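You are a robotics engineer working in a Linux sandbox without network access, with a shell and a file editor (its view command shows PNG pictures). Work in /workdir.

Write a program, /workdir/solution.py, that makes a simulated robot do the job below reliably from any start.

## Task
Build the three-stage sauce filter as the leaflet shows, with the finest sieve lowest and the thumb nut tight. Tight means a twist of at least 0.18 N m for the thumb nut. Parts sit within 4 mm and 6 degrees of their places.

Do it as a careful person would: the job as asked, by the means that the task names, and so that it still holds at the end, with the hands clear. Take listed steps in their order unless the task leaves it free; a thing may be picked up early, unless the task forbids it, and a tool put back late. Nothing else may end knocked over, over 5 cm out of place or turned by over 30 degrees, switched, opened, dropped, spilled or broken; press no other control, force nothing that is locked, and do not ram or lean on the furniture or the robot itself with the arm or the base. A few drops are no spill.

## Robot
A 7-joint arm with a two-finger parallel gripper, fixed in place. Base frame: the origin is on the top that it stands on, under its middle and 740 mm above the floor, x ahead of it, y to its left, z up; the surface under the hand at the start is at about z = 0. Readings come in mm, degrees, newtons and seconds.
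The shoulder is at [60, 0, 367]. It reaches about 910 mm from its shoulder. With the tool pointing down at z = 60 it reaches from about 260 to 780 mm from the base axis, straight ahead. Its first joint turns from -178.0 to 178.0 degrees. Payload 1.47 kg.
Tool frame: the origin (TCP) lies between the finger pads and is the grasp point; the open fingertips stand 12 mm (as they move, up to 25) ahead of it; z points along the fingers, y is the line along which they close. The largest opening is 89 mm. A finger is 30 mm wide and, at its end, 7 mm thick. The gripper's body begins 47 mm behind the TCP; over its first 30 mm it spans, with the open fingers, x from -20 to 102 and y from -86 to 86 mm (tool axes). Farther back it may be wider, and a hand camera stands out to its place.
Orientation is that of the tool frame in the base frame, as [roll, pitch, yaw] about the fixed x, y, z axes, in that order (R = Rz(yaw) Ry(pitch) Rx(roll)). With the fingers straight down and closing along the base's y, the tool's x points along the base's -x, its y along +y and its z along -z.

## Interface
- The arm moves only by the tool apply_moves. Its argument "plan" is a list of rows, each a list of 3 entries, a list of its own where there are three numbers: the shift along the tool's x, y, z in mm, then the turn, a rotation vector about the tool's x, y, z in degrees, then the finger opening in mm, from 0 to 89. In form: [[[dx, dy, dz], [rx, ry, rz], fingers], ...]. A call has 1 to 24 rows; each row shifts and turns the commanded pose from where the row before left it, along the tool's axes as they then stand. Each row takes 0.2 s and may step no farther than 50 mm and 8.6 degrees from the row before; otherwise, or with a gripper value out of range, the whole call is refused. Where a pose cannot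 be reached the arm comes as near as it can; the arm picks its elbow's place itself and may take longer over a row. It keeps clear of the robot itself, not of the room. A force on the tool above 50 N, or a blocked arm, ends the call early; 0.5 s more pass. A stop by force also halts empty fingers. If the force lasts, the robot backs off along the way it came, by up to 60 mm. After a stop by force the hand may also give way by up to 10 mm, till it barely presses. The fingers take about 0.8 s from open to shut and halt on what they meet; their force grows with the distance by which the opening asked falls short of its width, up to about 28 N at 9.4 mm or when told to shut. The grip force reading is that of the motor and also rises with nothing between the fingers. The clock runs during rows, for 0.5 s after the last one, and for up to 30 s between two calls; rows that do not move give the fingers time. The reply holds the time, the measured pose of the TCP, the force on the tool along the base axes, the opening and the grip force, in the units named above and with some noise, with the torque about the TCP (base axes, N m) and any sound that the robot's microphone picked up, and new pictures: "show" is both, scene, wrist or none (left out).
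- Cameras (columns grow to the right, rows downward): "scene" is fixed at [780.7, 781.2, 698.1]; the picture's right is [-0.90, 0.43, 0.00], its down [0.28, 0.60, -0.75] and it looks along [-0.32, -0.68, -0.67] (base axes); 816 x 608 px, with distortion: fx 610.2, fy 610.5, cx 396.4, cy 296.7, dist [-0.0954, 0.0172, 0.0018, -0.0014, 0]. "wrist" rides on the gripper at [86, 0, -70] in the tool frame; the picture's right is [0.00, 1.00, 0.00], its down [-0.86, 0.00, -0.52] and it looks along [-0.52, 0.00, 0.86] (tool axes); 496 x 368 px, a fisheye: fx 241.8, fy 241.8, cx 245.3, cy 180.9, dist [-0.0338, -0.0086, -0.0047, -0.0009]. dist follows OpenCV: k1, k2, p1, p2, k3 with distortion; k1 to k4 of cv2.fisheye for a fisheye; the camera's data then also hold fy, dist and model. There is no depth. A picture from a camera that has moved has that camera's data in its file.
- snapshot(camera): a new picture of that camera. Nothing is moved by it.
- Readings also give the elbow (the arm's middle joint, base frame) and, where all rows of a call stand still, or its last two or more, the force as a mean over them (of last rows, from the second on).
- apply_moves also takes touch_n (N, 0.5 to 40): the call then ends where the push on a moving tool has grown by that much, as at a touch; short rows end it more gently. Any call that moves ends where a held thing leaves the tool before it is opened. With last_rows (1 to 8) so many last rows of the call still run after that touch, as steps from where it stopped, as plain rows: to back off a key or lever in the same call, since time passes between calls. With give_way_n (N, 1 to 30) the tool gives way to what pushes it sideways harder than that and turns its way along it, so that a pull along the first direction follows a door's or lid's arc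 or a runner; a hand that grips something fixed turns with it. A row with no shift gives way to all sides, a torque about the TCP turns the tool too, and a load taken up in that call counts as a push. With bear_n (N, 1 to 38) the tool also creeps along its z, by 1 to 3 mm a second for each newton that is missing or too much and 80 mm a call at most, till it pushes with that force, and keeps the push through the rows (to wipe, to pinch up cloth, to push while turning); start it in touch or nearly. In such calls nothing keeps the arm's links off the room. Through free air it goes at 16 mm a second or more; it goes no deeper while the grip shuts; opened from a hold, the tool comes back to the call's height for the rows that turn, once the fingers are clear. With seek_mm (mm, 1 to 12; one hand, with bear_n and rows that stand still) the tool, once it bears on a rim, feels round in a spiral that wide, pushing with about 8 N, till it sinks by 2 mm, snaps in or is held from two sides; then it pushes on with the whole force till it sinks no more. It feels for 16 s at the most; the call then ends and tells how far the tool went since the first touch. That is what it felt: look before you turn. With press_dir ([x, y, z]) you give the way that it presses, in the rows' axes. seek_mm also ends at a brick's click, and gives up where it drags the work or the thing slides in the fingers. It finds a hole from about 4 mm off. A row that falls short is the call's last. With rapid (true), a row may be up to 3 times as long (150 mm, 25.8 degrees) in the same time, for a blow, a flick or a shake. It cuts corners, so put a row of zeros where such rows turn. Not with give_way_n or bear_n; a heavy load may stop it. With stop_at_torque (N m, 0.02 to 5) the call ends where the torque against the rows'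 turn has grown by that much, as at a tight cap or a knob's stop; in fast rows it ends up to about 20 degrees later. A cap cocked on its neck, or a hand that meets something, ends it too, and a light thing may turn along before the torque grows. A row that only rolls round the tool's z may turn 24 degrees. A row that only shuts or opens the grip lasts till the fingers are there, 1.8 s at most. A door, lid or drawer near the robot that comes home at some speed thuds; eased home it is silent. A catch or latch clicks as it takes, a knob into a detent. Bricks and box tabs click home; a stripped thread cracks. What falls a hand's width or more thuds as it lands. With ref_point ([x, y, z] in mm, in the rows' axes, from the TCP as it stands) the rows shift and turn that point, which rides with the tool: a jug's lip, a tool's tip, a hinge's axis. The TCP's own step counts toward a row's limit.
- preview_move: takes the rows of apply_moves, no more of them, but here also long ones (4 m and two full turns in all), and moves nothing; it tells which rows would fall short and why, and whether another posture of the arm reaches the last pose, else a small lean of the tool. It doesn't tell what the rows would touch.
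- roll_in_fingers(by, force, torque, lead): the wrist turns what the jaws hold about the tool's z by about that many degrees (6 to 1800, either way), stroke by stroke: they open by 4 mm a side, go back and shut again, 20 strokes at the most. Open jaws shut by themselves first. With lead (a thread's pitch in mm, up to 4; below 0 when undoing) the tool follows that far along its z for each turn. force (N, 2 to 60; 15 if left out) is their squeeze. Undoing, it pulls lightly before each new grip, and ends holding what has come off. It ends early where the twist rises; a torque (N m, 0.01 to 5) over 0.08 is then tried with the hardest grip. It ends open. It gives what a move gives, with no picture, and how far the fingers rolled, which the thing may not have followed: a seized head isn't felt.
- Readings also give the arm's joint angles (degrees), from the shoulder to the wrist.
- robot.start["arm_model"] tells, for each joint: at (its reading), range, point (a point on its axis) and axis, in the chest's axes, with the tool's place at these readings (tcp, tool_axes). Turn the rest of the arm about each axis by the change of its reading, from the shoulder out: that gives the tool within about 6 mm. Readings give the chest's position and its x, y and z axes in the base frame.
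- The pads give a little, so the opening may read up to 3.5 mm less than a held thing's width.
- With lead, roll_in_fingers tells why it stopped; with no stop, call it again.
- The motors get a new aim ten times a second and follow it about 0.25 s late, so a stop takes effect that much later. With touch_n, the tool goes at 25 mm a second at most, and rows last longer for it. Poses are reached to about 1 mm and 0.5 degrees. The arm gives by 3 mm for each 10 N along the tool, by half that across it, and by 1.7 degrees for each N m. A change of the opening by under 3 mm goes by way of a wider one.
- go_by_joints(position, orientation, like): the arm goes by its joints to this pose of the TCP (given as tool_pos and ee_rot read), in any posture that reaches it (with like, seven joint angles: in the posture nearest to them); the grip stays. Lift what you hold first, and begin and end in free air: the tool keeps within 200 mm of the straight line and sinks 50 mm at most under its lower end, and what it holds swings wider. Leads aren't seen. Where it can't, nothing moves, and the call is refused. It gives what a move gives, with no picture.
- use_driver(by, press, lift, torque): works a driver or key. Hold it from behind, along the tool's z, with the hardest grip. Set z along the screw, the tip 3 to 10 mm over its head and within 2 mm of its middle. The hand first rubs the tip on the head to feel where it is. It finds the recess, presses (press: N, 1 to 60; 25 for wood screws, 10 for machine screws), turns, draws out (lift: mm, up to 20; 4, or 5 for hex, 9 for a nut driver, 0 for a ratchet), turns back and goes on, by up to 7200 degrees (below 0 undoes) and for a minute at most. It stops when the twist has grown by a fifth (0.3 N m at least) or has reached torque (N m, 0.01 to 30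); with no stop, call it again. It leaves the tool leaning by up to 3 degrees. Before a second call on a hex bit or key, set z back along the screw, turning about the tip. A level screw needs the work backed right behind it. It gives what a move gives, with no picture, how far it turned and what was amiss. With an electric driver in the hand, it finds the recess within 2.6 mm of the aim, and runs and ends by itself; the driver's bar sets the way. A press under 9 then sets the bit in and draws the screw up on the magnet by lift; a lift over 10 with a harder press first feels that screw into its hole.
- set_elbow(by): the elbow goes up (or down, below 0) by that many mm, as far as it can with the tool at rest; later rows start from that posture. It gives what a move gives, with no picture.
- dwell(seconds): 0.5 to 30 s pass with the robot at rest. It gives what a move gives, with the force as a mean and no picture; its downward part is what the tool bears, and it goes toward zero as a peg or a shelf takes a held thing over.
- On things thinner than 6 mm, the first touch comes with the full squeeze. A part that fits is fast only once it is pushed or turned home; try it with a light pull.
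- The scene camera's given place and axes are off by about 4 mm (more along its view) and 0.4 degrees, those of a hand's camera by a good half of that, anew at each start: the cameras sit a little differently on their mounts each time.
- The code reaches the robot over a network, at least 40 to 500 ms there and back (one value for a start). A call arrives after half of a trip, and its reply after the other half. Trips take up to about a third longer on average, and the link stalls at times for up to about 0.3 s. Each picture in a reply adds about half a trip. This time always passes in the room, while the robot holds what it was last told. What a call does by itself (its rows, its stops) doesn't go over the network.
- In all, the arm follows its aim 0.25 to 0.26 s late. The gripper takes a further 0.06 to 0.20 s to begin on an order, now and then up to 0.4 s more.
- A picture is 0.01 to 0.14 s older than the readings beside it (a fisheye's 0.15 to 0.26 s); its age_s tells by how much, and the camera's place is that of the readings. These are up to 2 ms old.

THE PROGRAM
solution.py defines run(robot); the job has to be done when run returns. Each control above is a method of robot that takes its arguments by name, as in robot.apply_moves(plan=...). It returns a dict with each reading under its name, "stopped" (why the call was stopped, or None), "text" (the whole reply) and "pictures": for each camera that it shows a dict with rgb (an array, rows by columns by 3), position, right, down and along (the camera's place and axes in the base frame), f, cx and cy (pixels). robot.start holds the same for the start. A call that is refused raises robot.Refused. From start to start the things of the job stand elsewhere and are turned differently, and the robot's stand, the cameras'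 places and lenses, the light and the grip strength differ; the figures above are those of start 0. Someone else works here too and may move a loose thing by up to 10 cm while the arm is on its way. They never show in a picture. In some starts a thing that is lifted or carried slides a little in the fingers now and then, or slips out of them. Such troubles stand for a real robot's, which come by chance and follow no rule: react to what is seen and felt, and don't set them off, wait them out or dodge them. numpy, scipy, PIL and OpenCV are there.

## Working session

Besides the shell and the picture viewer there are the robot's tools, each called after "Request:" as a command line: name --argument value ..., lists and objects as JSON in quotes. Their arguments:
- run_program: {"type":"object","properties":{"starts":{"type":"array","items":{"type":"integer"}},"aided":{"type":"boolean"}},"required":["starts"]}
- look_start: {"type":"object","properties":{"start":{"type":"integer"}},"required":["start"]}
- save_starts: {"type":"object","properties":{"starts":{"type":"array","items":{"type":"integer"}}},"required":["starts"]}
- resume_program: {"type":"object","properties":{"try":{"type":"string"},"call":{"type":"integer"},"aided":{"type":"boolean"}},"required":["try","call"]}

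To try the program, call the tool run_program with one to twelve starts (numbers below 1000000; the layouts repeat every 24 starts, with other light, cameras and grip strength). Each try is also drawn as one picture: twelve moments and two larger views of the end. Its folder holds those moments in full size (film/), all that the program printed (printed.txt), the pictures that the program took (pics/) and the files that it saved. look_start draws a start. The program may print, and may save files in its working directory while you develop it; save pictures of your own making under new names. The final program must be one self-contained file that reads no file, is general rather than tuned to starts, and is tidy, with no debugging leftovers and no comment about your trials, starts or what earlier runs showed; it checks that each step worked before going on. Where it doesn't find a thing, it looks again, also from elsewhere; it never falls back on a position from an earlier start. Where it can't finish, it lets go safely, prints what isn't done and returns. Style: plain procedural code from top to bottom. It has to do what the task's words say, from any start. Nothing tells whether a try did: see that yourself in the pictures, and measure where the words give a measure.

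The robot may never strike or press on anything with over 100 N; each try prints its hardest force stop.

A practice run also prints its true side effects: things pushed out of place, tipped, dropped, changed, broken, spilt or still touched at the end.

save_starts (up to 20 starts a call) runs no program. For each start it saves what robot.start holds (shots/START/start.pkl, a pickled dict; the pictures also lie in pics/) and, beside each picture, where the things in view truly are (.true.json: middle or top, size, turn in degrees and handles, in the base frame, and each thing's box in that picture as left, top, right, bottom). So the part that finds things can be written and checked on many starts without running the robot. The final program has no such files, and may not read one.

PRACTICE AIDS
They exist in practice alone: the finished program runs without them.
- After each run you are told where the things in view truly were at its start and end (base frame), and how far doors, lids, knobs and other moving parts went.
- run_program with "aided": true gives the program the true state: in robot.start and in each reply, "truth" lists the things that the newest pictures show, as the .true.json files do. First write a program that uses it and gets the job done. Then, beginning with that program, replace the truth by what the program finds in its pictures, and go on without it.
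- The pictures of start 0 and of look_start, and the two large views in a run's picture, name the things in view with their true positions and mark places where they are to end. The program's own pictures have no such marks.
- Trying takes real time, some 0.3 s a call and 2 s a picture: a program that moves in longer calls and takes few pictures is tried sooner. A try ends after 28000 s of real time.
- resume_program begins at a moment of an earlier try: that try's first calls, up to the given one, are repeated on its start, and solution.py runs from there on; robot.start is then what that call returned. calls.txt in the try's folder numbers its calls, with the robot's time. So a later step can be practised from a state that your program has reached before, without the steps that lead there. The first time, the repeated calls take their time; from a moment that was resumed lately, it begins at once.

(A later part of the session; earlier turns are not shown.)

```bash
cd /workdir; cat c.sh u.sh mk.sh; ls runs 2>/dev/null | tail
```

```text
#!/bin/bash
# compact log between call numbers: c.sh RUN from to [grep -v pattern]
awk -v a=$2 -v b=$3 '/^#/{n=substr($1,2)+0} n>=a&&n<=b' runs/$1/out.txt | grep -vE "${4:-^$}" | sed 's/ yaw .*//; s/ tilt / /; s/, /,/g; s/\.[0-9]\([],@]\)/\1/g; s/^#//; s/ t[0-9]* / /; s/  */ /g; s/stopped in row/row/' | cut -c1-80 | paste -sd'|'
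#!/bin/bash
# unusual lines only
for r in "$@"; do echo "== $r $(tail -n1 runs/$r/printed.txt | cut -c1-12) $(grep '^#' runs/$r/out.txt | tail -1 | cut -d' ' -f1,2)"; grep -E "DROP|slipped|hunt|aside|put |blocked|again|pull|inf|Not done|force|reach|sought (jar|fun|blu|yel|red|cup|pla|lid)|route  -[1-9]" runs/$r/out.txt | sed 's/ yaw .*//; s/ tilt / /; s/, /,/g; s/\.[0-9]\([],]\)/\1/g; s/^#//; s/The \(.*\) slipped.*/SLIP \1/' | cut -c1-90 | paste -sd'|' ; done
#!/bin/bash
cd /workdir; cat src/[a-j]_*.py ${1:+src/y_test.py} src/z_log.py > solution.py; python -c "import solution"
020_start155
020_start156
020_start157
020_start158
020_start159
020_start160
020_start161
020_start162
020_start163
020_start164
```

```bash
cd /workdir && ls runs/020_start158 runs/020_start158/pics | head -30; tail -n 60 runs/020_start158/out.txt | cut -c1-170
```

```text
runs/020_start158:
calls.txt
film
film.png
log.pkl
out.txt
pics
printed.txt
solution.py

runs/020_start158/pics:
000_scene.json
000_scene.png
000_wrist.json
000_wrist.png
002_wrist.json
002_wrist.png
005_scene.json
005_scene.png
005_wrist.json
005_wrist.png
007_scene.json
007_scene.png
007_wrist.json
007_wrist.png
009_scene.json
009_scene.png
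009_wrist.json
009_wrist.png
012_scene.json
#223 t800 plan red 1.32 [464.8, -303.2, -0.0] tilt 0.0@-24 yaw -0.3
#223 t800 route  3.00 
#226 t810 track red 0.51 [464.0, -304.9, 0.0] tilt 0.0@19 yaw -0.2
#226 t810    search red 0.54 [464.4, -304.9, 1.3] tilt 0.8@37 yaw 0.3
#227 t817 close red 0.55 [464.8, -304.9, 1.2] tilt 0.4@21 yaw 0.1
#229 t822 shut red 57.00 [0.4, -0.0, 30.1] tilt 179.9@89 yaw 14.9
#230 t824 route  3.00 
#233 t828 grip red 0.49 [0.3, 0.3, 0.4] tilt 0.3@-2 yaw 0.0
#233 t828 mate yellow 0.47 [478.5, 140.5, 132.0] tilt 0.0@114 yaw 140.5
#234 t831 grip red 0.51 [0.1, 0.0, 0.1] tilt 0.1@-16 yaw 0.0
#234 t831 mate yellow 0.47 [478.6, 140.6, 132.0] tilt 0.0@107 yaw 140.5
#235  ! stopped in row 11: touch [] [0.3, -0.2, 0.2]
#235 t834 pushed red 0.84 [-0.1, 0.0, 0.8] tilt 0.3@80 yaw -105.0
#238 t838 level red 0.50 [0.1, 0.6, 0.0] tilt 0.0@-79 yaw 0.0
#238 t838 free red 0.53 [-0.1, -0.1, 1.5] tilt 0.6@-2 yaw 0.0
#238 t838 plan cup 0.89 [362.7, -133.2, 0.0] tilt 0.0@-52 yaw 0.1
#240 t843 track cup 0.61 [363.3, -133.7, 0.0] tilt 0.0@-63 yaw 0.5
#241 t847 close cup 0.65 [362.9, -133.4, 0.0] tilt 0.0@-61 yaw 2.0
#243 t852 shut cup 57.50 [3.9, 0.0, 37.3] tilt 170.0@-179 yaw -45.3
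#244 t854 route  3.00 
#247 t858 grip cup 0.51 [0.5, -0.2, 0.1] tilt 0.1@-158 yaw 0.0
#247 t858 mate red 0.39 [478.3, 141.0, 150.0] tilt 0.0@66 yaw 140.3
#248 t860 grip cup 0.53 [0.1, -0.1, 0.1] tilt 0.1@-166 yaw 0.0
#248 t860 mate red 0.37 [478.3, 140.9, 150.0] tilt 0.0@127 yaw 140.3
#249  ! stopped in row 12: touch [] [-2.2, -0.9, 10.2]
#249 t864 pushed cup -0.04 [-0.6, -0.5, -0.0] tilt 0.3@-159 yaw -105.1
#250 t864 eased cup 0.86 [-0.1, 0.7, 98.9] tilt 0.3@-159 yaw -105.1
#253 t868 level cup 0.70 [-0.1, -0.1, 0.0] tilt 0.0@148 yaw 0.1
#253 t868 free cup 0.70 [-0.1, -0.3, 0.2] tilt 0.3@131 yaw 0.2
#253 t868 plan plate 0.73 [399.6, 298.5, 0.0] tilt 0.0@-104 yaw -0.3
#253 t868 route  2.13 
#256 t874 track plate 0.61 [399.1, 297.3, -0.0] tilt 0.0@-122 yaw -0.2
#256 t874    search plate 0.60 [399.1, 297.4, 0.1] tilt 0.8@-121 yaw 0.1
#257 t880 close plate 0.62 [399.1, 297.1, -0.0] tilt 0.0@-56 yaw -0.0
#259 t885 shut plate 13.00 [-0.9, 0.0, 36.9] tilt 179.9@-135 yaw 15.1
#260 t887 route  3.00 
#263 t893 grip plate 0.49 [0.7, -0.0, -0.1] tilt 0.0@-9 yaw 0.0
#263 t893 mate cup 0.54 [478.2, 140.0, 167.6] tilt 0.0@-44 yaw 140.4
#264 t895 grip plate 0.45 [0.1, 0.0, 0.0] tilt 0.0@20 yaw 0.0
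#264 t895 mate cup 0.47 [478.1, 140.5, 167.6] tilt 0.0@-32 yaw 140.5
#265  ! stopped in row 17: touch [] [0.4, -0.3, 0.0]
#265 t900 pushed plate 0.21 [-0.3, -0.9, 0.2] tilt 0.1@107 yaw -165.0
#266 t900 eased plate 0.69 [-0.7, -0.4, 106.7] tilt 0.1@107 yaw -165.0
#269 t904 level plate 0.23 [1.6, -1.1, -0.0] tilt 0.0@37 yaw -0.0
#269 t904 free plate 0.26 [0.4, 0.5, 0.8] tilt 3.1@-59 yaw -0.0
#269 t904 mate cup 0.67 [478.8, 141.7, 167.6] tilt 0.0@-33 yaw 140.6
#269 t904 plan lid 1.41 [467.3, 406.3, 0.0] tilt 0.0@-146 yaw -0.1
#269 t904 route  11.50 
#272 t913 track lid 0.77 [467.3, 405.3, -0.0] tilt 0.0@-131 yaw 0.0
#272 t913    search lid 0.77 [467.2, 405.4, -0.4] tilt 0.4@-84 yaw -0.1
#273 t918 close lid 0.77 [467.4, 405.3, -0.0] tilt 0.0@-70 yaw 0.3
#275 t922 shut lid 19.70 [-0.1, -0.0, 37.9] tilt 179.9@90 yaw 14.9
#276 t924 route  0.77 
#278  ! the held thing left the tool [('heard', 'thud')] [0.3, -1.0, -0.7]
The lid slipped out of the fingers.
#280 t931 level lid 0.25 [0.5, 0.4, -0.0] tilt 0.0@-79 yaw 0.0
#280 t931 free lid 0.30 [-0.4, 0.9, -1.4] tilt 3.3@2 yaw 0.0
#282 t934 level lid 0.25 [0.1, 1.0, -0.0] tilt 0.0@-68 yaw -0.0
#282 t934 free lid 0.29 [-1.3, 0.1, -1.4] tilt 11.4@23 yaw -0.3
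The filter is built and the thumb nut is tight.
```

```bash
cd /workdir && cat src/d_view.py src/e_parts.py
```

```text
# ---------------------------------------------------------------- pictures

def project(view, points):
    """Pixel places of points in the base frame."""
    c = (points - view["T"][:3, 3]) @ view["T"][:3, :3]
    k = view["dist"]
    if view["fisheye"]:
        r = np.hypot(c[..., 0], c[..., 1]) + 1e-9
        a = np.minimum(np.arctan2(r, c[..., 2]), 1.4)
        s = a * a
        xy = c[..., :2] * (a * (1 + s * (k[0] + s * (k[1] + s * (k[2] + s * k[3])))) / r)[..., None]
    else:
        depth = np.maximum(c[..., 2], 0.8 * np.hypot(c[..., 0], c[..., 1]) + 1e-9)
        x, y = c[..., 0] / depth, c[..., 1] / depth
        s = x * x + y * y
        g = 1 + s * (k[0] + s * (k[1] + s * k[4]))
        xy = np.stack([x * g + 2 * k[2] * x * y + k[3] * (s + 2 * x * x),
                       y * g + 2 * k[3] * x * y + k[2] * (s + 2 * y * y)], -1)
    return xy * view["f"] + view["centre"]


def sample(image, uv):
    """An image's values at pixel places; zero outside it."""
    flat = uv.reshape(-1, 2).astype(np.float32)
    padded = np.zeros((len(flat) // 1000 + 1, 1000, 2), np.float32)
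    padded.reshape(-1, 2)[:len(flat)] = flat
    values = cv2.remap(image, padded, None, cv2.INTER_LINEAR)
    return values.reshape(-1, *image.shape[2:])[:len(flat)].reshape(*uv.shape[:-1], *image.shape[2:])


def blur(image, sigma):
    return cv2.GaussianBlur(image, (0, 0), sigma)


def base_view(picture):
    axes = np.array([picture["right"], picture["down"], picture["along"]]).T
    view = {"rgb": picture["rgb"], "T": frame(Rotation.from_matrix(axes).as_matrix(), picture["position"]),
            "f": np.array([picture["f"], picture["fy"]]), "centre": np.array([picture["cx"], picture["cy"]]),
            "dist": picture["dist"], "fisheye": picture["model"] == "fisheye", "fields": {}}
    image = blur(picture["rgb"].astype(np.float32), 0.6)
    gx, gy = cv2.Scharr(image, -1, 1, 0) / 32, cv2.Scharr(image, -1, 0, 1) / 32
    view["tensor"] = np.stack([(gx * gx).mean(2), (gx * gy).mean(2), (gy * gy).mean(2)], -1)
    energy = view["tensor"][..., 0] + view["tensor"][..., 2]
    view["floor"] = (3 * np.median(energy) + (0.006 * (blur(image.mean(2), 3) + 30)) ** 2).astype(np.float32)
    view["free"] = np.ones(energy.shape, np.float32)
    return view


def field(view, sigma):
    """Which way the picture's edges run, as the cosine and sine of twice the angle, smoothed by about sigma pixels."""
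    level = int(np.clip(np.round(2 * np.log2(sigma)), -1, 6))
    if level not in view["fields"]:
        xx, xy, yy = np.moveaxis(view["tensor"], -1, 0)
        ways = np.stack([xx - yy, 2 * xy], -1) * (view["free"] / (xx + yy + view["floor"]))[..., None]
        view["fields"][level] = blur(ways, 2 ** (level / 2))
    return view["fields"][level]


def edges_in(view, form, T):
    """The shape's seen edge points: in the base frame, in pixels, their pixel normals and their length in pixels."""
    points, tangents = contour(form, carry(inverse(T), view["T"][:3, 3]))
    points = carry(T, points)
    uv = project(view, points)
    along = project(view, points + tangents @ T[:3, :3].T) - uv
    length = np.linalg.norm(along, axis=1) * form["step"]
    keep = sample(view["free"], uv) > 0.99
    for screen, place in view.get("screens", ()):
        local, eye = carry(inverse(place), points), carry(inverse(place), view["T"][:3, 3])
        rays = unit(eye - local)
        keep &= np.isinf(hits(screen, local + 0.5 * rays, rays))
    return points[keep], uv[keep], unit(along[keep])[:, ::-1] * [1, -1], length[keep]


def edge_peaks(view, uv, normals, reach):
    """Along each normal: where the picture has edges that run the right way, and how clear and sharp they are (0 to 1)."""
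    steps = np.arange(-reach - 2.5, reach + 2.6, 0.5)
    places = uv[:, None] + steps[:, None] * normals[:, None]
    tensor = sample(view["tensor"], places)
    nx, ny = normals[:, :1], normals[:, 1:]
    across = tensor[..., 0] * nx * nx + 2 * tensor[..., 1] * nx * ny + tensor[..., 2] * ny * ny
    energy = tensor[..., 0] + tensor[..., 2]
    clarity = np.clip((5 * across - 4 * energy) / (energy + sample(view["floor"], uv)[:, None]), 0, 1)
    g = np.sqrt(np.maximum(across, 0))
    left, mid, right = g[:, 4:-6], g[:, 5:-5], g[:, 6:-4]
    peak = (mid > left) & (mid >= right)
    sharp = np.clip(2.2 - 3.3 * np.minimum(g[:, :-10], g[:, 10:]) / (mid + 1e-6), 0, 1)
    offsets = steps[5:-5] + 0.25 * (left - right) / np.minimum(left - 2 * mid + right, -1e-6) * peak
    return offsets, clarity[:, 5:-5] * peak * sharp * (sample(view["free"], places[:, 5:-5]) > 0.99)


def pixel_slopes(view, points, normals, pivot):
    """How far edge points move along their pixel normals for a shift (mm) and a turn (degrees) about the pivot."""
    uv = project(view, points)
    shift = np.stack([((project(view, points + e) - uv) * normals).sum(1) for e in np.eye(3)], 1)
    return np.hstack([shift, np.radians(np.cross(points - pivot, shift))])


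def moved(T, delta, pivot):
    R = turn(delta[3:], np.linalg.norm(delta[3:]))
    return frame(R @ T[:3, :3], R @ (T[:3, 3] - pivot) + pivot + delta[:3])


def matches(offsets, clarity, expected, width):
    """The likeliest edge for each point, and how much it is believed."""
    belief = clarity * np.exp(-0.5 * ((offsets - expected[:, None]) / width) ** 2)
    total = belief.sum(1)
    return (belief * offsets).sum(1) / (total + 1e-9), total / (total + 0.25)


def fit(form, T, views, slack, widths=(2.5, 1.5, 1.0, 0.7)):
    """Moves a shape onto the pictures' edges. slack: how far it may be off, as 3 shifts and 3 turns (base axes)."""
    middle = form["points"].mean(0)
    prior = np.diag(1 / np.array(slack, float) ** 2)
    gone = np.zeros(6)
    for width in widths:
        pivot = carry(T, middle)
        rows = []
        for view in views:
            points, uv, normals, length = edges_in(view, form, T)
            if len(points):
                rows.append((pixel_slopes(view, points, normals, pivot), np.minimum(length, 3) / 6,
                             *edge_peaks(view, uv, normals, np.ceil(2.5 * width + 1))))
        if not rows:
            break
        slopes, weight, offsets, clarity = (np.concatenate(column) for column in zip(*rows))
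        delta = np.zeros(6)
        for _ in range(4):
            target, belief = matches(offsets, clarity, slopes @ delta, width)
            w = slopes.T * (weight * belief / width ** 2)
            delta = np.linalg.solve(w @ slopes + prior, w @ target - prior @ gone)
        gone += delta
        T = moved(T, delta, pivot)
    return T


def support(view, form, T):
    """The length in pixels of the shape's edges in a view, and how much of it the picture bears out.
    That counts for less if it all runs one way, as the edge of something else may."""
    _, uv, normals, length = edges_in(view, form, T)
    if not len(uv):
        return np.zeros(2)
    offsets, clarity = edge_peaks(view, uv, normals, 2)
    borne = length * (clarity * np.exp(-0.5 * (offsets / 0.9) ** 2)).max(1)
    ways = (normals @ np.array([heading(a)[:2] for a in range(0, 180, 15)]).T) ** 4
    share = borne.sum() / length.sum() + 1e-6
    weakest = ((borne @ ways + 5 * share) / (length @ ways + 5)).min() / share
    return np.array([length.sum(), borne.sum() * min(1, 0.35 + 1.2 * weakest)])


def calibrate(views, things, spread, widths=(2.5, 1.5, 1.0, 0.7)):
    """Finds the error of a camera's mount (a pose in its own axes) together with the poses of things.
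    Each thing is [shape, pose, slack]; a pose of None stands for the hand."""
    mount = inverse(views[0]["told"]) @ views[0]["T"]
    slack = np.concatenate([spread] + [thing[2] for thing in things])
    prior = np.diag(1 / slack ** 2)
    gone = np.zeros(len(slack))
    gone[:6] = [*mount[:3, 3], *rotvec(mount[:3, :3])]
    for width in widths:
        rows = []
        for view in views:
            R, eye = view["T"][:3, :3], view["T"][:3, 3]
            for i, (form, T, _) in enumerate(things):
                seen, T = (view, T) if T is not None else (dict(view, free=view["lens"]), view["tool"])
                points, uv, normals, length = edges_in(seen, form, T)
                if not len(points):
                    continue
                slopes = np.zeros((len(points), len(slack)))
                slopes[:, :6] = -(pixel_slopes(view, points, normals, eye).reshape(-1, 2, 3) @ R).reshape(-1, 6)
                slopes[:, 6 * i + 6:6 * i + 12] = pixel_slopes(view, points, normals, T[:3, 3])
                rows.append((slopes, np.minimum(length, 3) / 6,
                             *edge_peaks(seen, uv, normals, np.ceil(2.5 * width + 1))))
        slopes, weight, offsets, clarity = (np.concatenate(column) for column in zip(*rows))
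        delta = np.zeros(len(slack))
        for _ in range(6):
            target, belief = matches(offsets, clarity, slopes @ delta, width)
            w = slopes.T * (weight * belief / width ** 2)
            delta = np.linalg.solve(w @ slopes + prior, w @ target - prior @ gone)
        gone += delta
        mount = mount @ moved(np.eye(4), delta[:6], np.zeros(3))
        for view in views:
            view["T"] = view["told"] @ mount
        for i, thing in enumerate(things):
            if thing[1] is not None:
                thing[1] = moved(thing[1], delta[6 * i + 6:6 * i + 12], thing[1][:3, 3])
    return mount


# ---------------------------------------------------------------- the things of the job (origin: bottom middle)

def rectangle(x0, x1, y0, y1, z):
    return loop((x0, y0, z), (x1, y0, z), (x1, y1, z), (x0, y1, z))


def hoop(r, z, x=0.0, n=24):
    return np.array([r * heading(a) + [x, 0, z] for a in np.arange(n) * 360 / n])


SEAT = 83.0
POST = block(-5.7, 5.7, -5.7, 5.7, 13, 119)
BASE = block(-26, 128.7, -59.7, 59.7, 0, 13)
HUB = block(-12.8, 12.8, -12.8, 12.8, 0, 25.8)
SIEVE = shape([lathe([(22.5, 0), (25.3, 0), (25.3, 6.8), (28.7, 6.8), (28.5, 23.9), (26, 24.2), (26, 8.5), (22.5, 8.5),
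                      (22.5, 6), (0, 6), (0, 5), (22.5, 5)], rings=[0, 1, 3, 4, 5, 8])])
BOARD = shape(blocks=[block(-95, 95, -140, 140, 0, 10)], lines=rectangle(-95, 95, -140, 140, 10), step=8)
FORM = {
    "stand": shape([lathe([(28.5, 13), (31.5, 13), (31.5, 17), (28.5, 17)], SEAT),
                    lathe([(0, 119), (3.8, 119), (3.8, 129), (0, 129)], rings=[2])], [BASE, POST],
                   rectangle(*BASE[:, 0], *BASE[:, 1], 13) + box_lines(POST)),
    "jar": shape([lathe([(0, 0), (26.3, 0), (26.7, 2), (26.7, 51), (22.9, 58), (22.9, 63), (22.7, 64), (0, 64)],
                        rings=[1, 6])], clear=True),
    "sleeve": shape([lathe([(9.3, 0), (13.1, 0), (13.1, 82), (9.3, 82)])]),
    "arm": shape([lathe([(22.5, 0.4), (33.8, 0.4), (33.8, 7.8), (22.5, 7.8)], SEAT)], [HUB, block(12.8, 52, -8.8, 8.8, 0, 7.8)],
                 box_lines(HUB) + rectangle(-6.3, 6.3, -6.3, 6.3, 25.8)
                 + [((12.8, y, z), (50, y, z)) for y in (-8.8, 8.8) for z in (0, 7.8)]),
    "nut": shape([lathe([(0, 10), (4.5, 10), (4.5, 0), (11.2, 0), (11.2, 10), (15.6, 10), (15.6, 22.9), (0, 22.9)],
                        rings=[2, 3, 5, 6])], step=1.5),
    "funnel": shape([lathe([(4, 0), (6, 0), (6, 15), (20.5, 31.5), (20.5, 34), (28.8, 34), (28.8, 51.6), (26.2, 51.6),
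                            (26.2, 37.5), (19.2, 36.8), (4, 15)], rings=[1, 5, 6, 7, 8, 9])]),
    "blue": SIEVE,
    "yellow": SIEVE,
    "red": SIEVE,
    "cup": shape([lathe([(22, 0), (25.1, 0), (25.1, 7.8), (29, 7.8), (29, 42.9), (26.1, 42.9), (26.1, 9), (22.2, 9)],
                        rings=[1, 3, 4, 5, 7])]),
    "plate": shape([lathe([(0, 0), (24.3, 0), (24.7, 2.4), (2.7, 2.4), (2.7, 17), (6.1, 17), (6.1, 30.4), (0, 30.4)],
                          rings=[1, 2, 5, 6])], step=2),
    "lid": shape([lathe([(0, 0), (25.3, 0), (25.3, 7.8), (29.7, 7.8), (29.9, 9.8), (8, 9.8), (9.6, 12.5), (9.7, 25.2),
                         (8, 27), (0, 27)], rings=[1, 3, 4, 6, 7])], step=2),
    "holder": shape([lathe([(21, 0), (27.5, 0), (27.5, 36), (21, 36)], rings=[1, 2, 3])]),
    "leaflet": shape(lines=loop((0, -210, 2), (0, 210, 2), (152, 210, 265), (152, -210, 265)), step=10),
    "left board": BOARD,
    "right board": BOARD,
}

# Each thing's colour, and points that have this colour from whatever side they are seen.
SKIN = {
    "stand": ("green", np.vstack([hoop(45, 13, 60), hoop(18, 13, 60, 8)])),
    "jar": ("pale", hoop(15, 30)),
    "sleeve": ("black", np.vstack([hoop(9, z, n=6) for z in (8, 30, 52, 74)])),
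    "arm": ("green", np.vstack([hoop(28, 4, SEAT, 12), hoop(9, 12, n=8), hoop(4, 4, 35, 4)])),
    "nut": ("black", hoop(11, 16)),
    "funnel": ("pale", hoop(27.5, 48)),
    "blue": ("blue", hoop(27.5, 21)),
    "yellow": ("yellow", hoop(27.5, 21)),
    "red": ("red", hoop(27.5, 21)),
    "cup": ("pale", hoop(27.5, 39)),
    "plate": ("black", hoop(3, 24)),
    "lid": ("black", hoop(6, 19)),
    "holder": ("brown", hoop(24, 28)),
    "leaflet": ("white", np.array([[152 * k, y, 265 * k] for k in (0.03, 0.4, 0.95) for y in range(-200, 201, 50)])),
    "left board": ("wood", hoop(80, 10)),
    "right board": ("wood", hoop(80, 10)),
}

# The tilts at which a part may come to rest after a fall.
TUMBLED = {"jar": (90, 180), "nut": (180,), "funnel": (56, 90, 180), "blue": (90, 180), "yellow": (90, 180),
           "red": (90, 180), "cup": (90, 180), "plate": (124,), "lid": (143, 180)}

# What gives a thing away: level rings of a colour, or of edges, with their height and their inner and outer radius.
CLUE = {
    "stand": [("green", 13, -9, 55)],
    "jar": [("edge", 1, 24, 29), ("edge", 64, 20, 25)],
    "sleeve": [("black", 15, -9, 12)],
    "arm": [("green", 6, 23, 33), ("edge", 8, 31, 36), ("edge", 4, 20, 25)],
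    "nut": [("black", 18, -9, 14)],
    "funnel": [("edge", 52, 25, 30)],
    "blue": [("blue", 20, 24, 30)],
    "yellow": [("yellow", 20, 24, 30)],
    "red": [("red", 20, 24, 30)],
    "cup": [("edge", 43, 25, 30)],
    "plate": [("edge", 2, 22, 28), ("black", 24, -9, 6)],
    "lid": [("edge", 10, 27, 33), ("black", 20, -9, 9)],
    "holder": [("brown", 30, 21, 28)],
}

# Ranges of log(red / green), log(blue / green) and brightness, all measured against the table top.
TINT = {
    "blue": [(-9, 0.1), (0.3, 9), (0, 9)],
    "yellow": [(0.12, 0.55), (-9, -0.4), (0.2, 9)],
    "red": [(0.55, 9), (-0.4, 9), (0, 9)],
    "brown": [(0.3, 0.8), (-0.8, -0.1), (0.1, 1.1)],
    "black": [(-0.08, 0.3), (-0.2, 0.3), (-1, 0.68)],
    "green": [(-9, 0.02), (-0.15, 0.25), (-1, 0.75)],
    "pale": [(-0.25, 0.32), (-0.3, 0.28), (0.45, 9)],
    "wood": [(0.12, 0.35), (-0.35, -0.02), (0.5, 9)],
    "white": [(0.02, 0.25), (0.03, 0.3), (0.8, 9)],
}


def box_gap(box, points):
    x, y, z = (np.maximum(box[0, k] - points[..., k], points[..., k] - box[1, k]) for k in range(3))
    inside = np.minimum(np.maximum(np.maximum(x, y), z), 0)
    return np.sqrt(np.maximum(x, 0) ** 2 + np.maximum(y, 0) ** 2 + np.maximum(z, 0) ** 2) + inside


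def drum_gap(radius, low, high, points):
    a, b = np.hypot(points[..., 0], points[..., 1]) - radius, abs(points[..., 2] - (low + high) / 2) - (high - low) / 2
    return np.hypot(np.maximum(a, 0), np.maximum(b, 0)) + np.minimum(np.maximum(a, b), 0)


def gap(name, T, points):
    """Distance of points from a thing, taken as solid; below zero inside it."""
    p = carry(inverse(T), points)
    if name == "leaflet":
        return np.maximum(box_gap(block(0, 193, -210, 210, -50, 265), p), p @ [-0.867, 0, 0.498])
    gaps = [box_gap(box, p) for box in FORM[name]["blocks"]]
    gaps += [drum_gap(*drum, p - solid["at"]) for solid in FORM[name]["lathes"] for drum in solid["drums"]]
    return np.min(gaps, 0)


PLINTH = block(-145, 145, -132, 212, 62, 102)
WALL = [block(365, 900, -2000, 2000, -100, 2000), block(140, 900, -2000, 2000, 660, 2000)]
table = {}


def robot_gap(points):
    """Distance of points from the robot's own plate and column."""
    return np.minimum(box_gap(PLINTH, points), drum_gap(66, 0, 450, points - [60, 0, 0]))


def fixture_gap(points):
    """Distance of points from the pole on the robot's plate, the wall behind the table and the shelf on it."""
    gaps = [drum_gap(32, 100, 1500, points - [-97, 177, 0])]
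    gaps += [box_gap(box, carry(inverse(table["middle"]), points)) for box in WALL if table]
    return np.min(gaps, 0)


def fingertip(opening):
    """How far the fingertips stand ahead of the TCP."""
    return np.sqrt(55 ** 2 - (opening / 2 - 9) ** 2) - 30.04


def pads(opening):
    h, t = opening / 2, fingertip(opening)
    return [block(-15, 15, h, h + 7, t - 39, t), block(-15, 15, -h - 7, -h, t - 39, t)]


def fingers(opening):
    h, t = opening / 2, fingertip(opening)
    boxes = [block(-9, 9, h + 7, h + 13, t - 39, t - 11), block(-14, 14, h, h + 17, t - 55, t - 38),
             block(-8, 8, h + 10, h + 30, t - 75, t - 46), block(-8, 8, h + 10, h + 52 - h / 4.5, t - 100, t - 60)]
    return pads(opening) + boxes + [np.sort(box * [1, -1, 1], 0) for box in boxes]


PALM = [block(-20, 20, -52, 52, -77, -47), block(-38, 38, -52, 52, -152, -77), block(-38, 38, -38, 38, -250, -152),
        block(-57, -33, -17, 17, -119, -82), block(70, 109, -19, 19, -102, -64), block(30, 85, -15, 15, -135, -85)]
FINGER_EDGES = shape(lines=[np.array(line) * [1, side, 1] for side in (-1, 1) for line in (
    [(15, 47, 10.4), (15, 50.5, 10.4)], [(12, 44.4, 10.2), (-12, 44.4, 10.2)], [(-15, 44.4, 7), (-15, 44.4, -22)],
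    [(15, 51.7, 10), (15, 51.7, 2)], [(9, 57.4, -3), (9, 57.4, -16)])], step=1.5)
```

```bash
cd /workdir && cat src/f_find.py
```

```text
# ---------------------------------------------------------------- finding things

ORDER = ["jar", "sleeve", "arm", "nut", "funnel", "blue", "yellow", "red", "cup", "plate", "lid"]
SEEN, SURE = 0.3, 0.66
cameras = {}
world = {}
fallen = set()
misses = []
PLINTH_EDGES = shape(lines=box_lines(PLINTH), step=20)["points"]


def pose_of(reply):
    return frame(Rotation.from_euler("xyz", reply["ee_rot"], degrees=True).as_matrix(), reply["tool_pos"])


def cover(view, points, margin):
    """Marks the part of a picture that some points enclose as hidden."""
    ahead = unit(points - view["T"][:3, 3]) @ view["T"][:3, 2] > 0.2
    if ahead.any():
        hull = cv2.convexHull(np.round(project(view, points[ahead])).astype(np.int32))
        cv2.fillConvexPoly(view["free"], hull, 0)
        cv2.polylines(view["free"], [hull], True, 0, 2 * margin)


def wrist_view(reply):
    view = base_view(reply["pictures"]["wrist"])
    tool = view["tool"] = pose_of(reply)
    camera = view["camera"] = cameras.setdefault("wrist", {"told": inverse(tool) @ view["T"], "mount": np.eye(4)})
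    view["told"] = tool @ camera["told"]
    view["T"] = view["told"] @ camera["mount"]
    rows, columns = np.indices(view["free"].shape)
    view["free"][np.hypot(columns - view["centre"][0], rows - view["centre"][1]) > 0.97 * view["f"][0]] = 0
    view["lens"] = view["free"].copy()
    for box in fingers(reply["opening"]) + PALM[:1]:
        cover(view, carry(tool, corners(box)), 3)
    view["nearby"] = view["free"].copy()
    cover(view, PLINTH_EDGES, 2)
    return view


def scene_view(reply):
    view = base_view(reply["pictures"]["scene"])
    camera = view["camera"] = cameras.setdefault("scene", {"mount": np.eye(4)})
    view["told"] = view["T"]
    view["T"] = view["told"] @ camera["mount"]
    for box in fingers(reply["opening"]) + PALM:
        cover(view, carry(pose_of(reply), corners(box)), 4)
    links = forward(reply["joint angles"])[1][0]
    for a, b in zip([arm["shoulder"] * [1, 1, 0.3], arm["shoulder"], *links], [arm["shoulder"], *links]):
        cover(view, np.vstack([end + hoop(55, z, n=8) for end in (a, b) for z in (-35, 35)]), 2)
    view["nearby"] = view["free"].copy()
    cover(view, PLINTH_EDGES, 2)
    return view


def nearby(view):
    """A view for things that are nearer than the robot's plate, which then hides nothing."""
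    return dict(view, free=view["nearby"], fields={})


def spots(centre, radius, step):
    """A square grid of places round a centre."""
    x, y = (np.arange(-(r // step), r // step + 1) * step for r in np.broadcast_to(radius, 2))
    return np.stack(np.meshgrid(x, y, [0.0]), -1)[:, :, 0] + centre


def learn_table(views, centre):
    """Notes the colour that the table top has for the camera of these views."""
    places = [project(view, spots(centre, 300, 10)) for view in views]
    colours = [sample(view["rgb"], uv)[sample(view["free"], uv) > 0.99] for view, uv in zip(views, places)]
    views[0]["camera"]["table"] = np.median(np.vstack(colours), 0)


def tinted(view, points, colour):
    """How well points show a colour (0 to 1), and whether they are in view."""
    uv = project(view, points)
    c = (sample(view["rgb"], uv) + 4.0) / (view["camera"]["table"] + 4)
    values = np.log(c[..., 0] / c[..., 1]), np.log(c[..., 2] / c[..., 1]), c.mean(-1)
    inside = [np.clip(np.minimum(v - low, high - v) / 0.08 + 0.5, 0, 1) for v, (low, high) in zip(values, TINT[colour])]
    seen = sample(view["free"], uv) > 0.99
    return np.prod(inside, 0) * seen, seen


def annulus(inner, outer, step):
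    offsets = spots(np.zeros(3), outer + step, step)
    r = np.linalg.norm(offsets, axis=-1)
    weight = np.clip(np.minimum(r - inner, outer - r) / step + 0.5, 0, 1)
    return (weight / weight.sum()).astype(np.float32), offsets


def colour_map(views, grid, step, colour, inner, outer):
    """Where the views agree that a ring or disc of a colour lies, with none of it round about."""
    shown, seen = np.moveaxis(np.array([tinted(view, grid, colour) for view in views], np.float32), 1, 0)
    agreed = ((np.sqrt(shown).sum(0) / (seen.sum(0) + 0.3)) ** 3).astype(np.float32)
    inside, outside = (cv2.filter2D(agreed, -1, annulus(a, b, step)[0])
                       for a, b in ((inner, outer), (outer + 20, outer + 30)))
    return inside - 0.7 * outside


def ring_map(views, grid, step, inner, outer):
    """Where the views show the edge of a level ring."""
    weight, offsets = annulus(inner, outer, step)
    doubled = 2 * np.arctan2(offsets[..., 1], offsets[..., 0])
    total, count = 0, 1.0
    for view in views:
        uv = project(view, grid)
        ways = sample(field(view, 0.5), uv)
        a = 0.5 * np.arctan2(ways[..., 1], ways[..., 0])
        dy, dx = (np.cos(a) * slope[..., 0] + np.sin(a) * slope[..., 1] for slope in np.gradient(uv, axis=(0, 1)))
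        a, clarity = 2 * np.arctan2(dy, dx), np.hypot(ways[..., 0], ways[..., 1])
        for wave in (np.cos, np.sin):
            total += cv2.filter2D((wave(a) * clarity).astype(np.float32), -1, weight * wave(doubled))
        count += cv2.filter2D(sample(view["free"], uv), -1, weight)
    return total / count


def clue_map(name, views, grid, step):
    """Where the views show what gives a thing away, on the table or on a board."""
    score = 0
    for kind, z, inner, outer in CLUE[name]:
        maps = [ring_map(views, grid + (floor + z) * UP, step, inner, outer) if kind == "edge" else
                0.5 * colour_map(views, grid + (floor + z) * UP, step, kind, inner, outer) for floor in (0, 10)]
        best = np.max(maps, 0).astype(np.float32)
        score = score + 0.4 * best + 0.6 * cv2.dilate(best, np.ones((7, 7)))
    return score


def busy_map(views, grid):
    """Where the views show edges that run in all directions, as any small thing has."""
    total, count = 0, 1.0
    for view in views:
        xx, xy, yy = np.moveaxis(view["tensor"], -1, 0)
        weight = view["free"] * (xx + yy) / (xx + yy + 3 * view["floor"]) ** 2
        every, straight, slanted = (blur(part * weight, 11) for part in (xx + yy, xx - yy, 2 * xy))
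        uv = project(view, grid + 25 * UP)
        seen = sample(view["free"], uv)
        total += seen * np.sqrt(np.maximum(sample(every - np.hypot(straight, slanted), uv), 0))
        count += seen
    return total / count


def peaks(name, grid, score, others, most):
    """The places that score highest and that no other thing takes up, the likeliest first."""
    points, score = grid[16:-16, 16:-16].reshape(-1, 3), score[16:-16, 16:-16].ravel()
    score[(robot_gap(points + 82 * UP) < -12) | (np.linalg.norm(points - arm["shoulder"], axis=1) > 980)] = 0
    found, least = [], 0.02
    while len(found) < most and score.max() > least:
        place, best = points[score.argmax()], score.max()
        score[np.linalg.norm(points - place, axis=1) < 0.6 * CLUE[name][0][3] + 18] = 0
        column = place + np.outer([8, 20, 40] if name == "arm" else [20, 40], UP)
        if all(gap(other, T, column).min() > -3 for other, T in others.items()):
            found.append(place)
            least = max(least, 0.3 * best)
    return found


def middle(name):
    """The point of a thing that its clues point at."""
    return np.array({"stand": [50.0, 0, 12], "arm": [SEAT, 0, 4]}.get(name, SKIN[name][1].mean(0)))


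def centre(name):
    points = FORM[name]["points"]
    return (points.min(0) + points.max(0)) / 2 * [name == "arm", 0, 1]


def resting(name, R, pivot, place):
    """A thing's pose with its lowest point at the height of a place and a point of its own right over that."""
    return frame(R, place - R @ pivot * [1, 1, 0] - (FORM[name]["points"] @ R[2]).min() * UP)


def rests(name):
    """Groups of poses in which a thing may have come to rest, its middle over the origin."""
    if name in ("stand", "arm"):
        groups = [[(turn(UP, a), 13 if name == "stand" else 6) for a in range(0, 360, 9)]]
    else:
        leans = {"nut": [[(63, 0), (63, 10)], [(90, 0), (90, 10)]], "sleeve": [[(90, 3), (76, 0)]],
                 "holder": []}.get(name, [[(10, 0), (21, 0)]])
        ways = range(0, 360, {"nut": 20, "sleeve": 15}.get(name, 45))
        groups = [[(np.eye(3), 0), (np.eye(3), 10)]]
        groups += [[(turn(heading(a), tilt), z) for tilt, z in lean for a in ways] for lean in leans]
        for tilt in TUMBLED.get(name, ()) if name in fallen else ():
            groups.append([(turn(heading(a), tilt), z) for z in (0, 10) for a in range(0, 360, 360 if tilt == 180 else 20)])
    return [[resting(name, R, middle(name), z * UP) for R, z in group] for group in groups]


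def skin_of(name, T):
    """A thing's colour and the points that show it; a knob doesn't show under its disc."""
    return ("pale", hoop(18, 1)) if name in ("plate", "lid") and T[2, 2] < -0.3 else SKIN[name]


def sweep(name, T, views, radius, step):
    """Slides a pose over the table; gives the best score and where it was."""
    offsets = spots(np.zeros(3), radius, step).reshape(-1, 1, 3)
    colour, skin = skin_of(name, T)
    edge, shade, count = np.zeros(len(offsets)), 0, 1e-6
    for view in views:
        points, _, normals, length = edges_in(view, FORM[name], T)
        if len(points) < 20:
            continue
        pick = slice(None, None, len(points) // 70 + 1)
        nx, ny = normals[pick].T
        scale = view["f"][0] / np.linalg.norm(T[:3, 3] - view["T"][:3, 3])
        ways = sample(field(view, 0.6 * step * scale), project(view, points[pick] + offsets))
        edge += (ways[..., 0] * (nx * nx - ny * ny) + ways[..., 1] * 2 * nx * ny) @ length[pick] / length[pick].sum()
        shade += tinted(view, carry(T, skin[::2]) + offsets, colour)[0].mean(1)
        count += 1
    score = edge / (count + 0.5) * (0.3 + shade / count)
    return score.max(), shifted(T, offsets[score.argmax(), 0])


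def hole_shows(T, view):
    """Whether a view shows the dark hole in the nut's underside."""
    hole, face = (sample(view["rgb"], project(view, carry(T, hoop(r, 0)))).mean(1) for r in (2, 8))
    return angle(T[:3, 3] - view["T"][:3, 3], T[:3, 2]) < 60 and hole.mean() < 0.8 * np.percentile(face, 15)


def edge_share(name, T, views):
    """The share of a thing's edges that the views show."""
    length, shown = np.sum([support(view, FORM[name], T) for view in views], 0)
    return shown / (length + 40)


def quality(name, T, views):
    """How well the views bear a pose out: the share of its edges that show, less where its colour is missing."""
    colour, skin = skin_of(name, T)
    shade, seen = np.sum([tinted(view, carry(T, skin), colour) for view in views], (0, 2))
    marked = name == "nut" and any(hole_shows(T, view) for view in views)
    return edge_share(name, T, views) * min(1, 0.3 + shade / (seen + 1e-6)) * (1.5 if marked else 1)


def rim_overlap(name, T, view):
    """How well a sieve's rim, as a view would show it, covers what has the sieve's colour there."""
    eye = carry(inverse(T), view["T"][:3, 3])
    points = centre(name) + spots(np.zeros(3), 34, 1.5).reshape(-1, 3) @ swing(UP, centre(name) - eye).T
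    rays = unit(points - eye)
    depth = np.minimum(hits(SIEVE, eye, rays), 1e4)
    shade, seen = tinted(view, carry(T, points), name)
    rim = seen & (abs(np.linalg.norm((eye + depth[:, None] * rays)[:, :2], axis=1) - 26) < 3.6)
    return (shade * rim).sum() / (np.maximum(shade, rim).sum() + 1e-6)


def loose_quality(name, T, views):
    """The quality of a loose thing's pose. A sieve's colour tells best which way up it has fallen."""
    if name in fallen and FORM[name] is SIEVE:
        return quality(name, T, views) * min(1, 0.2 + max(rim_overlap(name, T, view) for view in views))
    return quality(name, T, views)


def settle(name, T, views, widths=(2.5, 1.5, 1.0, 0.7)):
    """Fits a pose to the views."""
    if name not in ORDER:
        return fit(FORM[name], T, views, [8, 8, 0.01, 0.01, 0.01, 5], widths)
    return fit(FORM[name], T, views, [5, 5, 4, 3, 3, 10] if name == "nut" else [5, 5, 4, 8, 8, 8], widths)


def quiet(view, things):
    """A view in which the edges of the stand and the boards, where they are among some things, count for nothing."""
    kept = np.ones_like(view["free"])
    for name, T in things.items():
        if name == "stand" or "board" in name:
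            lines = [np.linspace(a, b, 20) for a, b in box_lines(FORM[name]["blocks"][0])]
            for edge in lines + [hoop(30, 15, SEAT, 48)] * (name == "stand"):
                cv2.polylines(kept, [np.round(project(view, carry(T, edge))).astype(np.int32)], False, 0, 4)
    return dict(view, tensor=view["tensor"] * kept[..., None], fields={})


def without(view, things):
    """A view in which some things are covered."""
    view = dict(quiet(view, things), free=view["free"].copy())
    for name, T in things.items():
        if "board" not in name:
            cover(view, carry(T, corners(POST) if name == "stand" else FORM[name]["points"]), 1)
    return view


def in_view(name, T, views):
    """The greatest share of a thing's outline that lies in one of the views."""
    return max(len(edges_in(view, FORM[name], T)[0]) / len(contour(FORM[name], carry(inverse(T), view["T"][:3, 3]))[0])
               for view in views)


def best_near(name, views, place, reach, others):
    """The best pose for a thing round about a place, with its quality."""
    best = (0.0, None)
    for group in rests(name):
        tries = [sweep(name, shifted(T, place), views, reach, 4 if reach > 20 else 3) for T in group]
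        for _, T in sorted(tries, key=lambda one: -one[0])[:1 if len(group) < 3 else 3]:
            T = settle(name, T, views, (3.5, 2.5, 1.5, 1.0, 0.7))
            apart = all(gap(other, pose, carry(T, SKIN[name][1])).min() > -4 for other, pose in others.items())
            if apart and -8 < carry(T, FORM[name]["points"])[:, 2].min() < 25:
                doubts = sum(np.linalg.norm(carry(T, centre(name)) - miss) < 25 for miss in misses)
                q = loose_quality(name, T, views) * min(1, in_view(name, T, views) / 0.65) * 0.75 ** doubts
                best = max(best, (q, T), key=lambda one: one[0])
        if best[0] > SURE and name not in fallen:
            break
    return best


def search(name, views, area):
    """The best pose for a thing, with its quality. The area is a pose on the table with a half length and width."""
    others = {other: T for other, T in world.items() if other != name and {name, other} != {"funnel", "holder"}}
    views = [without(view, others) for view in views]
    grid = carry(area[0], spots(np.zeros(3), np.add(area[1], 40), 2.5))
    best, reach = (0.0, None), 32 if name in ("sleeve", "stand") else 12
    for place in peaks(name, grid, clue_map(name, views, grid, 2.5), others, 6 if name == "jar" else 4):
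        if best[0] < SURE:
            best = max(best, best_near(name, views, place, reach, others), key=lambda one: one[0])
    if name in ORDER and best[0] < (SURE if name in fallen else 0.42):
        for place in peaks(name, grid, busy_map(views, grid), others, 4):
            best = max(best, best_near(name, views, place, max(reach, 24), others), key=lambda one: one[0])
    return best


def search_flat(name, views, guesses, radius):
    """The best pose for a large thing that stands level, near one of some guesses and turned little from it."""
    tries = [sweep(name, guess @ frame(turn(UP, a)), views, radius, 12) for guess in guesses for a in range(-20, 21, 5)]
    poses = [settle(name, T, views, (6, 4, 2.5, 1.5, 1.0)) for _, T in sorted(tries, key=lambda one: -one[0])[:3]]
    return max(((quality(name, T, views), T) for T in poses), key=lambda one: one[0])


def screened(name, T, views):
    """The views, told which things may stand between their camera and a thing."""
    centre, told = carry(T, middle(name)), []
    for view in views:
        sight = np.linspace(centre, view["T"][:3, 3], 60)
        view = nearby(view) if box_gap(PLINTH, sight).min() > 50 else view
        told.append(dict(view, screens=[(FORM[other], pose) for other, pose in world.items()
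                                        if other not in (name, "jar", "leaflet") and "board" not in other
                                        and gap(other, pose, sight).min() < (40 if name in ORDER[3:] else 120)]))
    return told


def grounded(name, T, floor, eye):
    """A pose slid along the line of sight till it rests at a height."""
    sight = carry(T, centre(name)) - eye
    return shifted(T, sight * (floor - carry(T, FORM[name]["points"])[:, 2].min()) / sight[2])


def board_gap(places):
    """How far places on the table lie outside the nearest board; below zero on it."""
    gaps = [box_gap(block(-95, 95, -140, 140, -999, 999), carry(inverse(T), places))
            for name, T in world.items() if "board" in name]
    return np.min(gaps + [np.full(np.shape(places)[:-1], 99.0)], 0)


def floor_under(places):
    """The height of what lies under some places: the stand's base, a board or the table."""
    on_base = box_gap(BASE, carry(inverse(world["stand"]), places) * [1, 1, 0] + 6 * UP) < -2
    return np.where(on_base, 13, np.where(board_gap(places) < -2, 10, 0))


def refit(name, T, views):
    """Fits a loose thing's pose closely, with its quality. It rests on what is under it, and stands flat there,
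    unless the views speak against that."""
    views = screened(name, T, views)
    calm = [quiet(view, world) for view in views]
    free = settle(name, T, calm, (4, 2.5, 1.5, 1.0, 0.7))
    poses = [(0.0, free)]
    if name in ORDER:
        level = np.r_[0, 0, 0, rotvec(swing(free[:3, 2], UP * np.sign(free[2, 2])))]
        flat = abs(free[2, 2]) > 0.87
        guess = moved(free, level, carry(free, centre(name))) if flat else free
        for floor in (0, 10, 12 if name == "funnel" else 13):
            rest = grounded(name, guess, floor, views[0]["T"][:3, 3])
            rest = fit(FORM[name], rest, calm, [4, 4, 0.01] + [0.01 if flat else 1.5] * 2 + [5], (2.5, 1.5, 1.0, 0.7))
            points = carry(rest, FORM[name]["points"])
            astray = abs((points[:, 2] - floor_under(points)).min()) > 2.5
            poses.append(((0.15 if name == "nut" and flat else 0.05) - 0.12 * astray, rest))
    rated = [(loose_quality(name, T, views), T, bonus) for bonus, T in poses]
    return max(rated, key=lambda one: one[0] + one[2])[:2]
```

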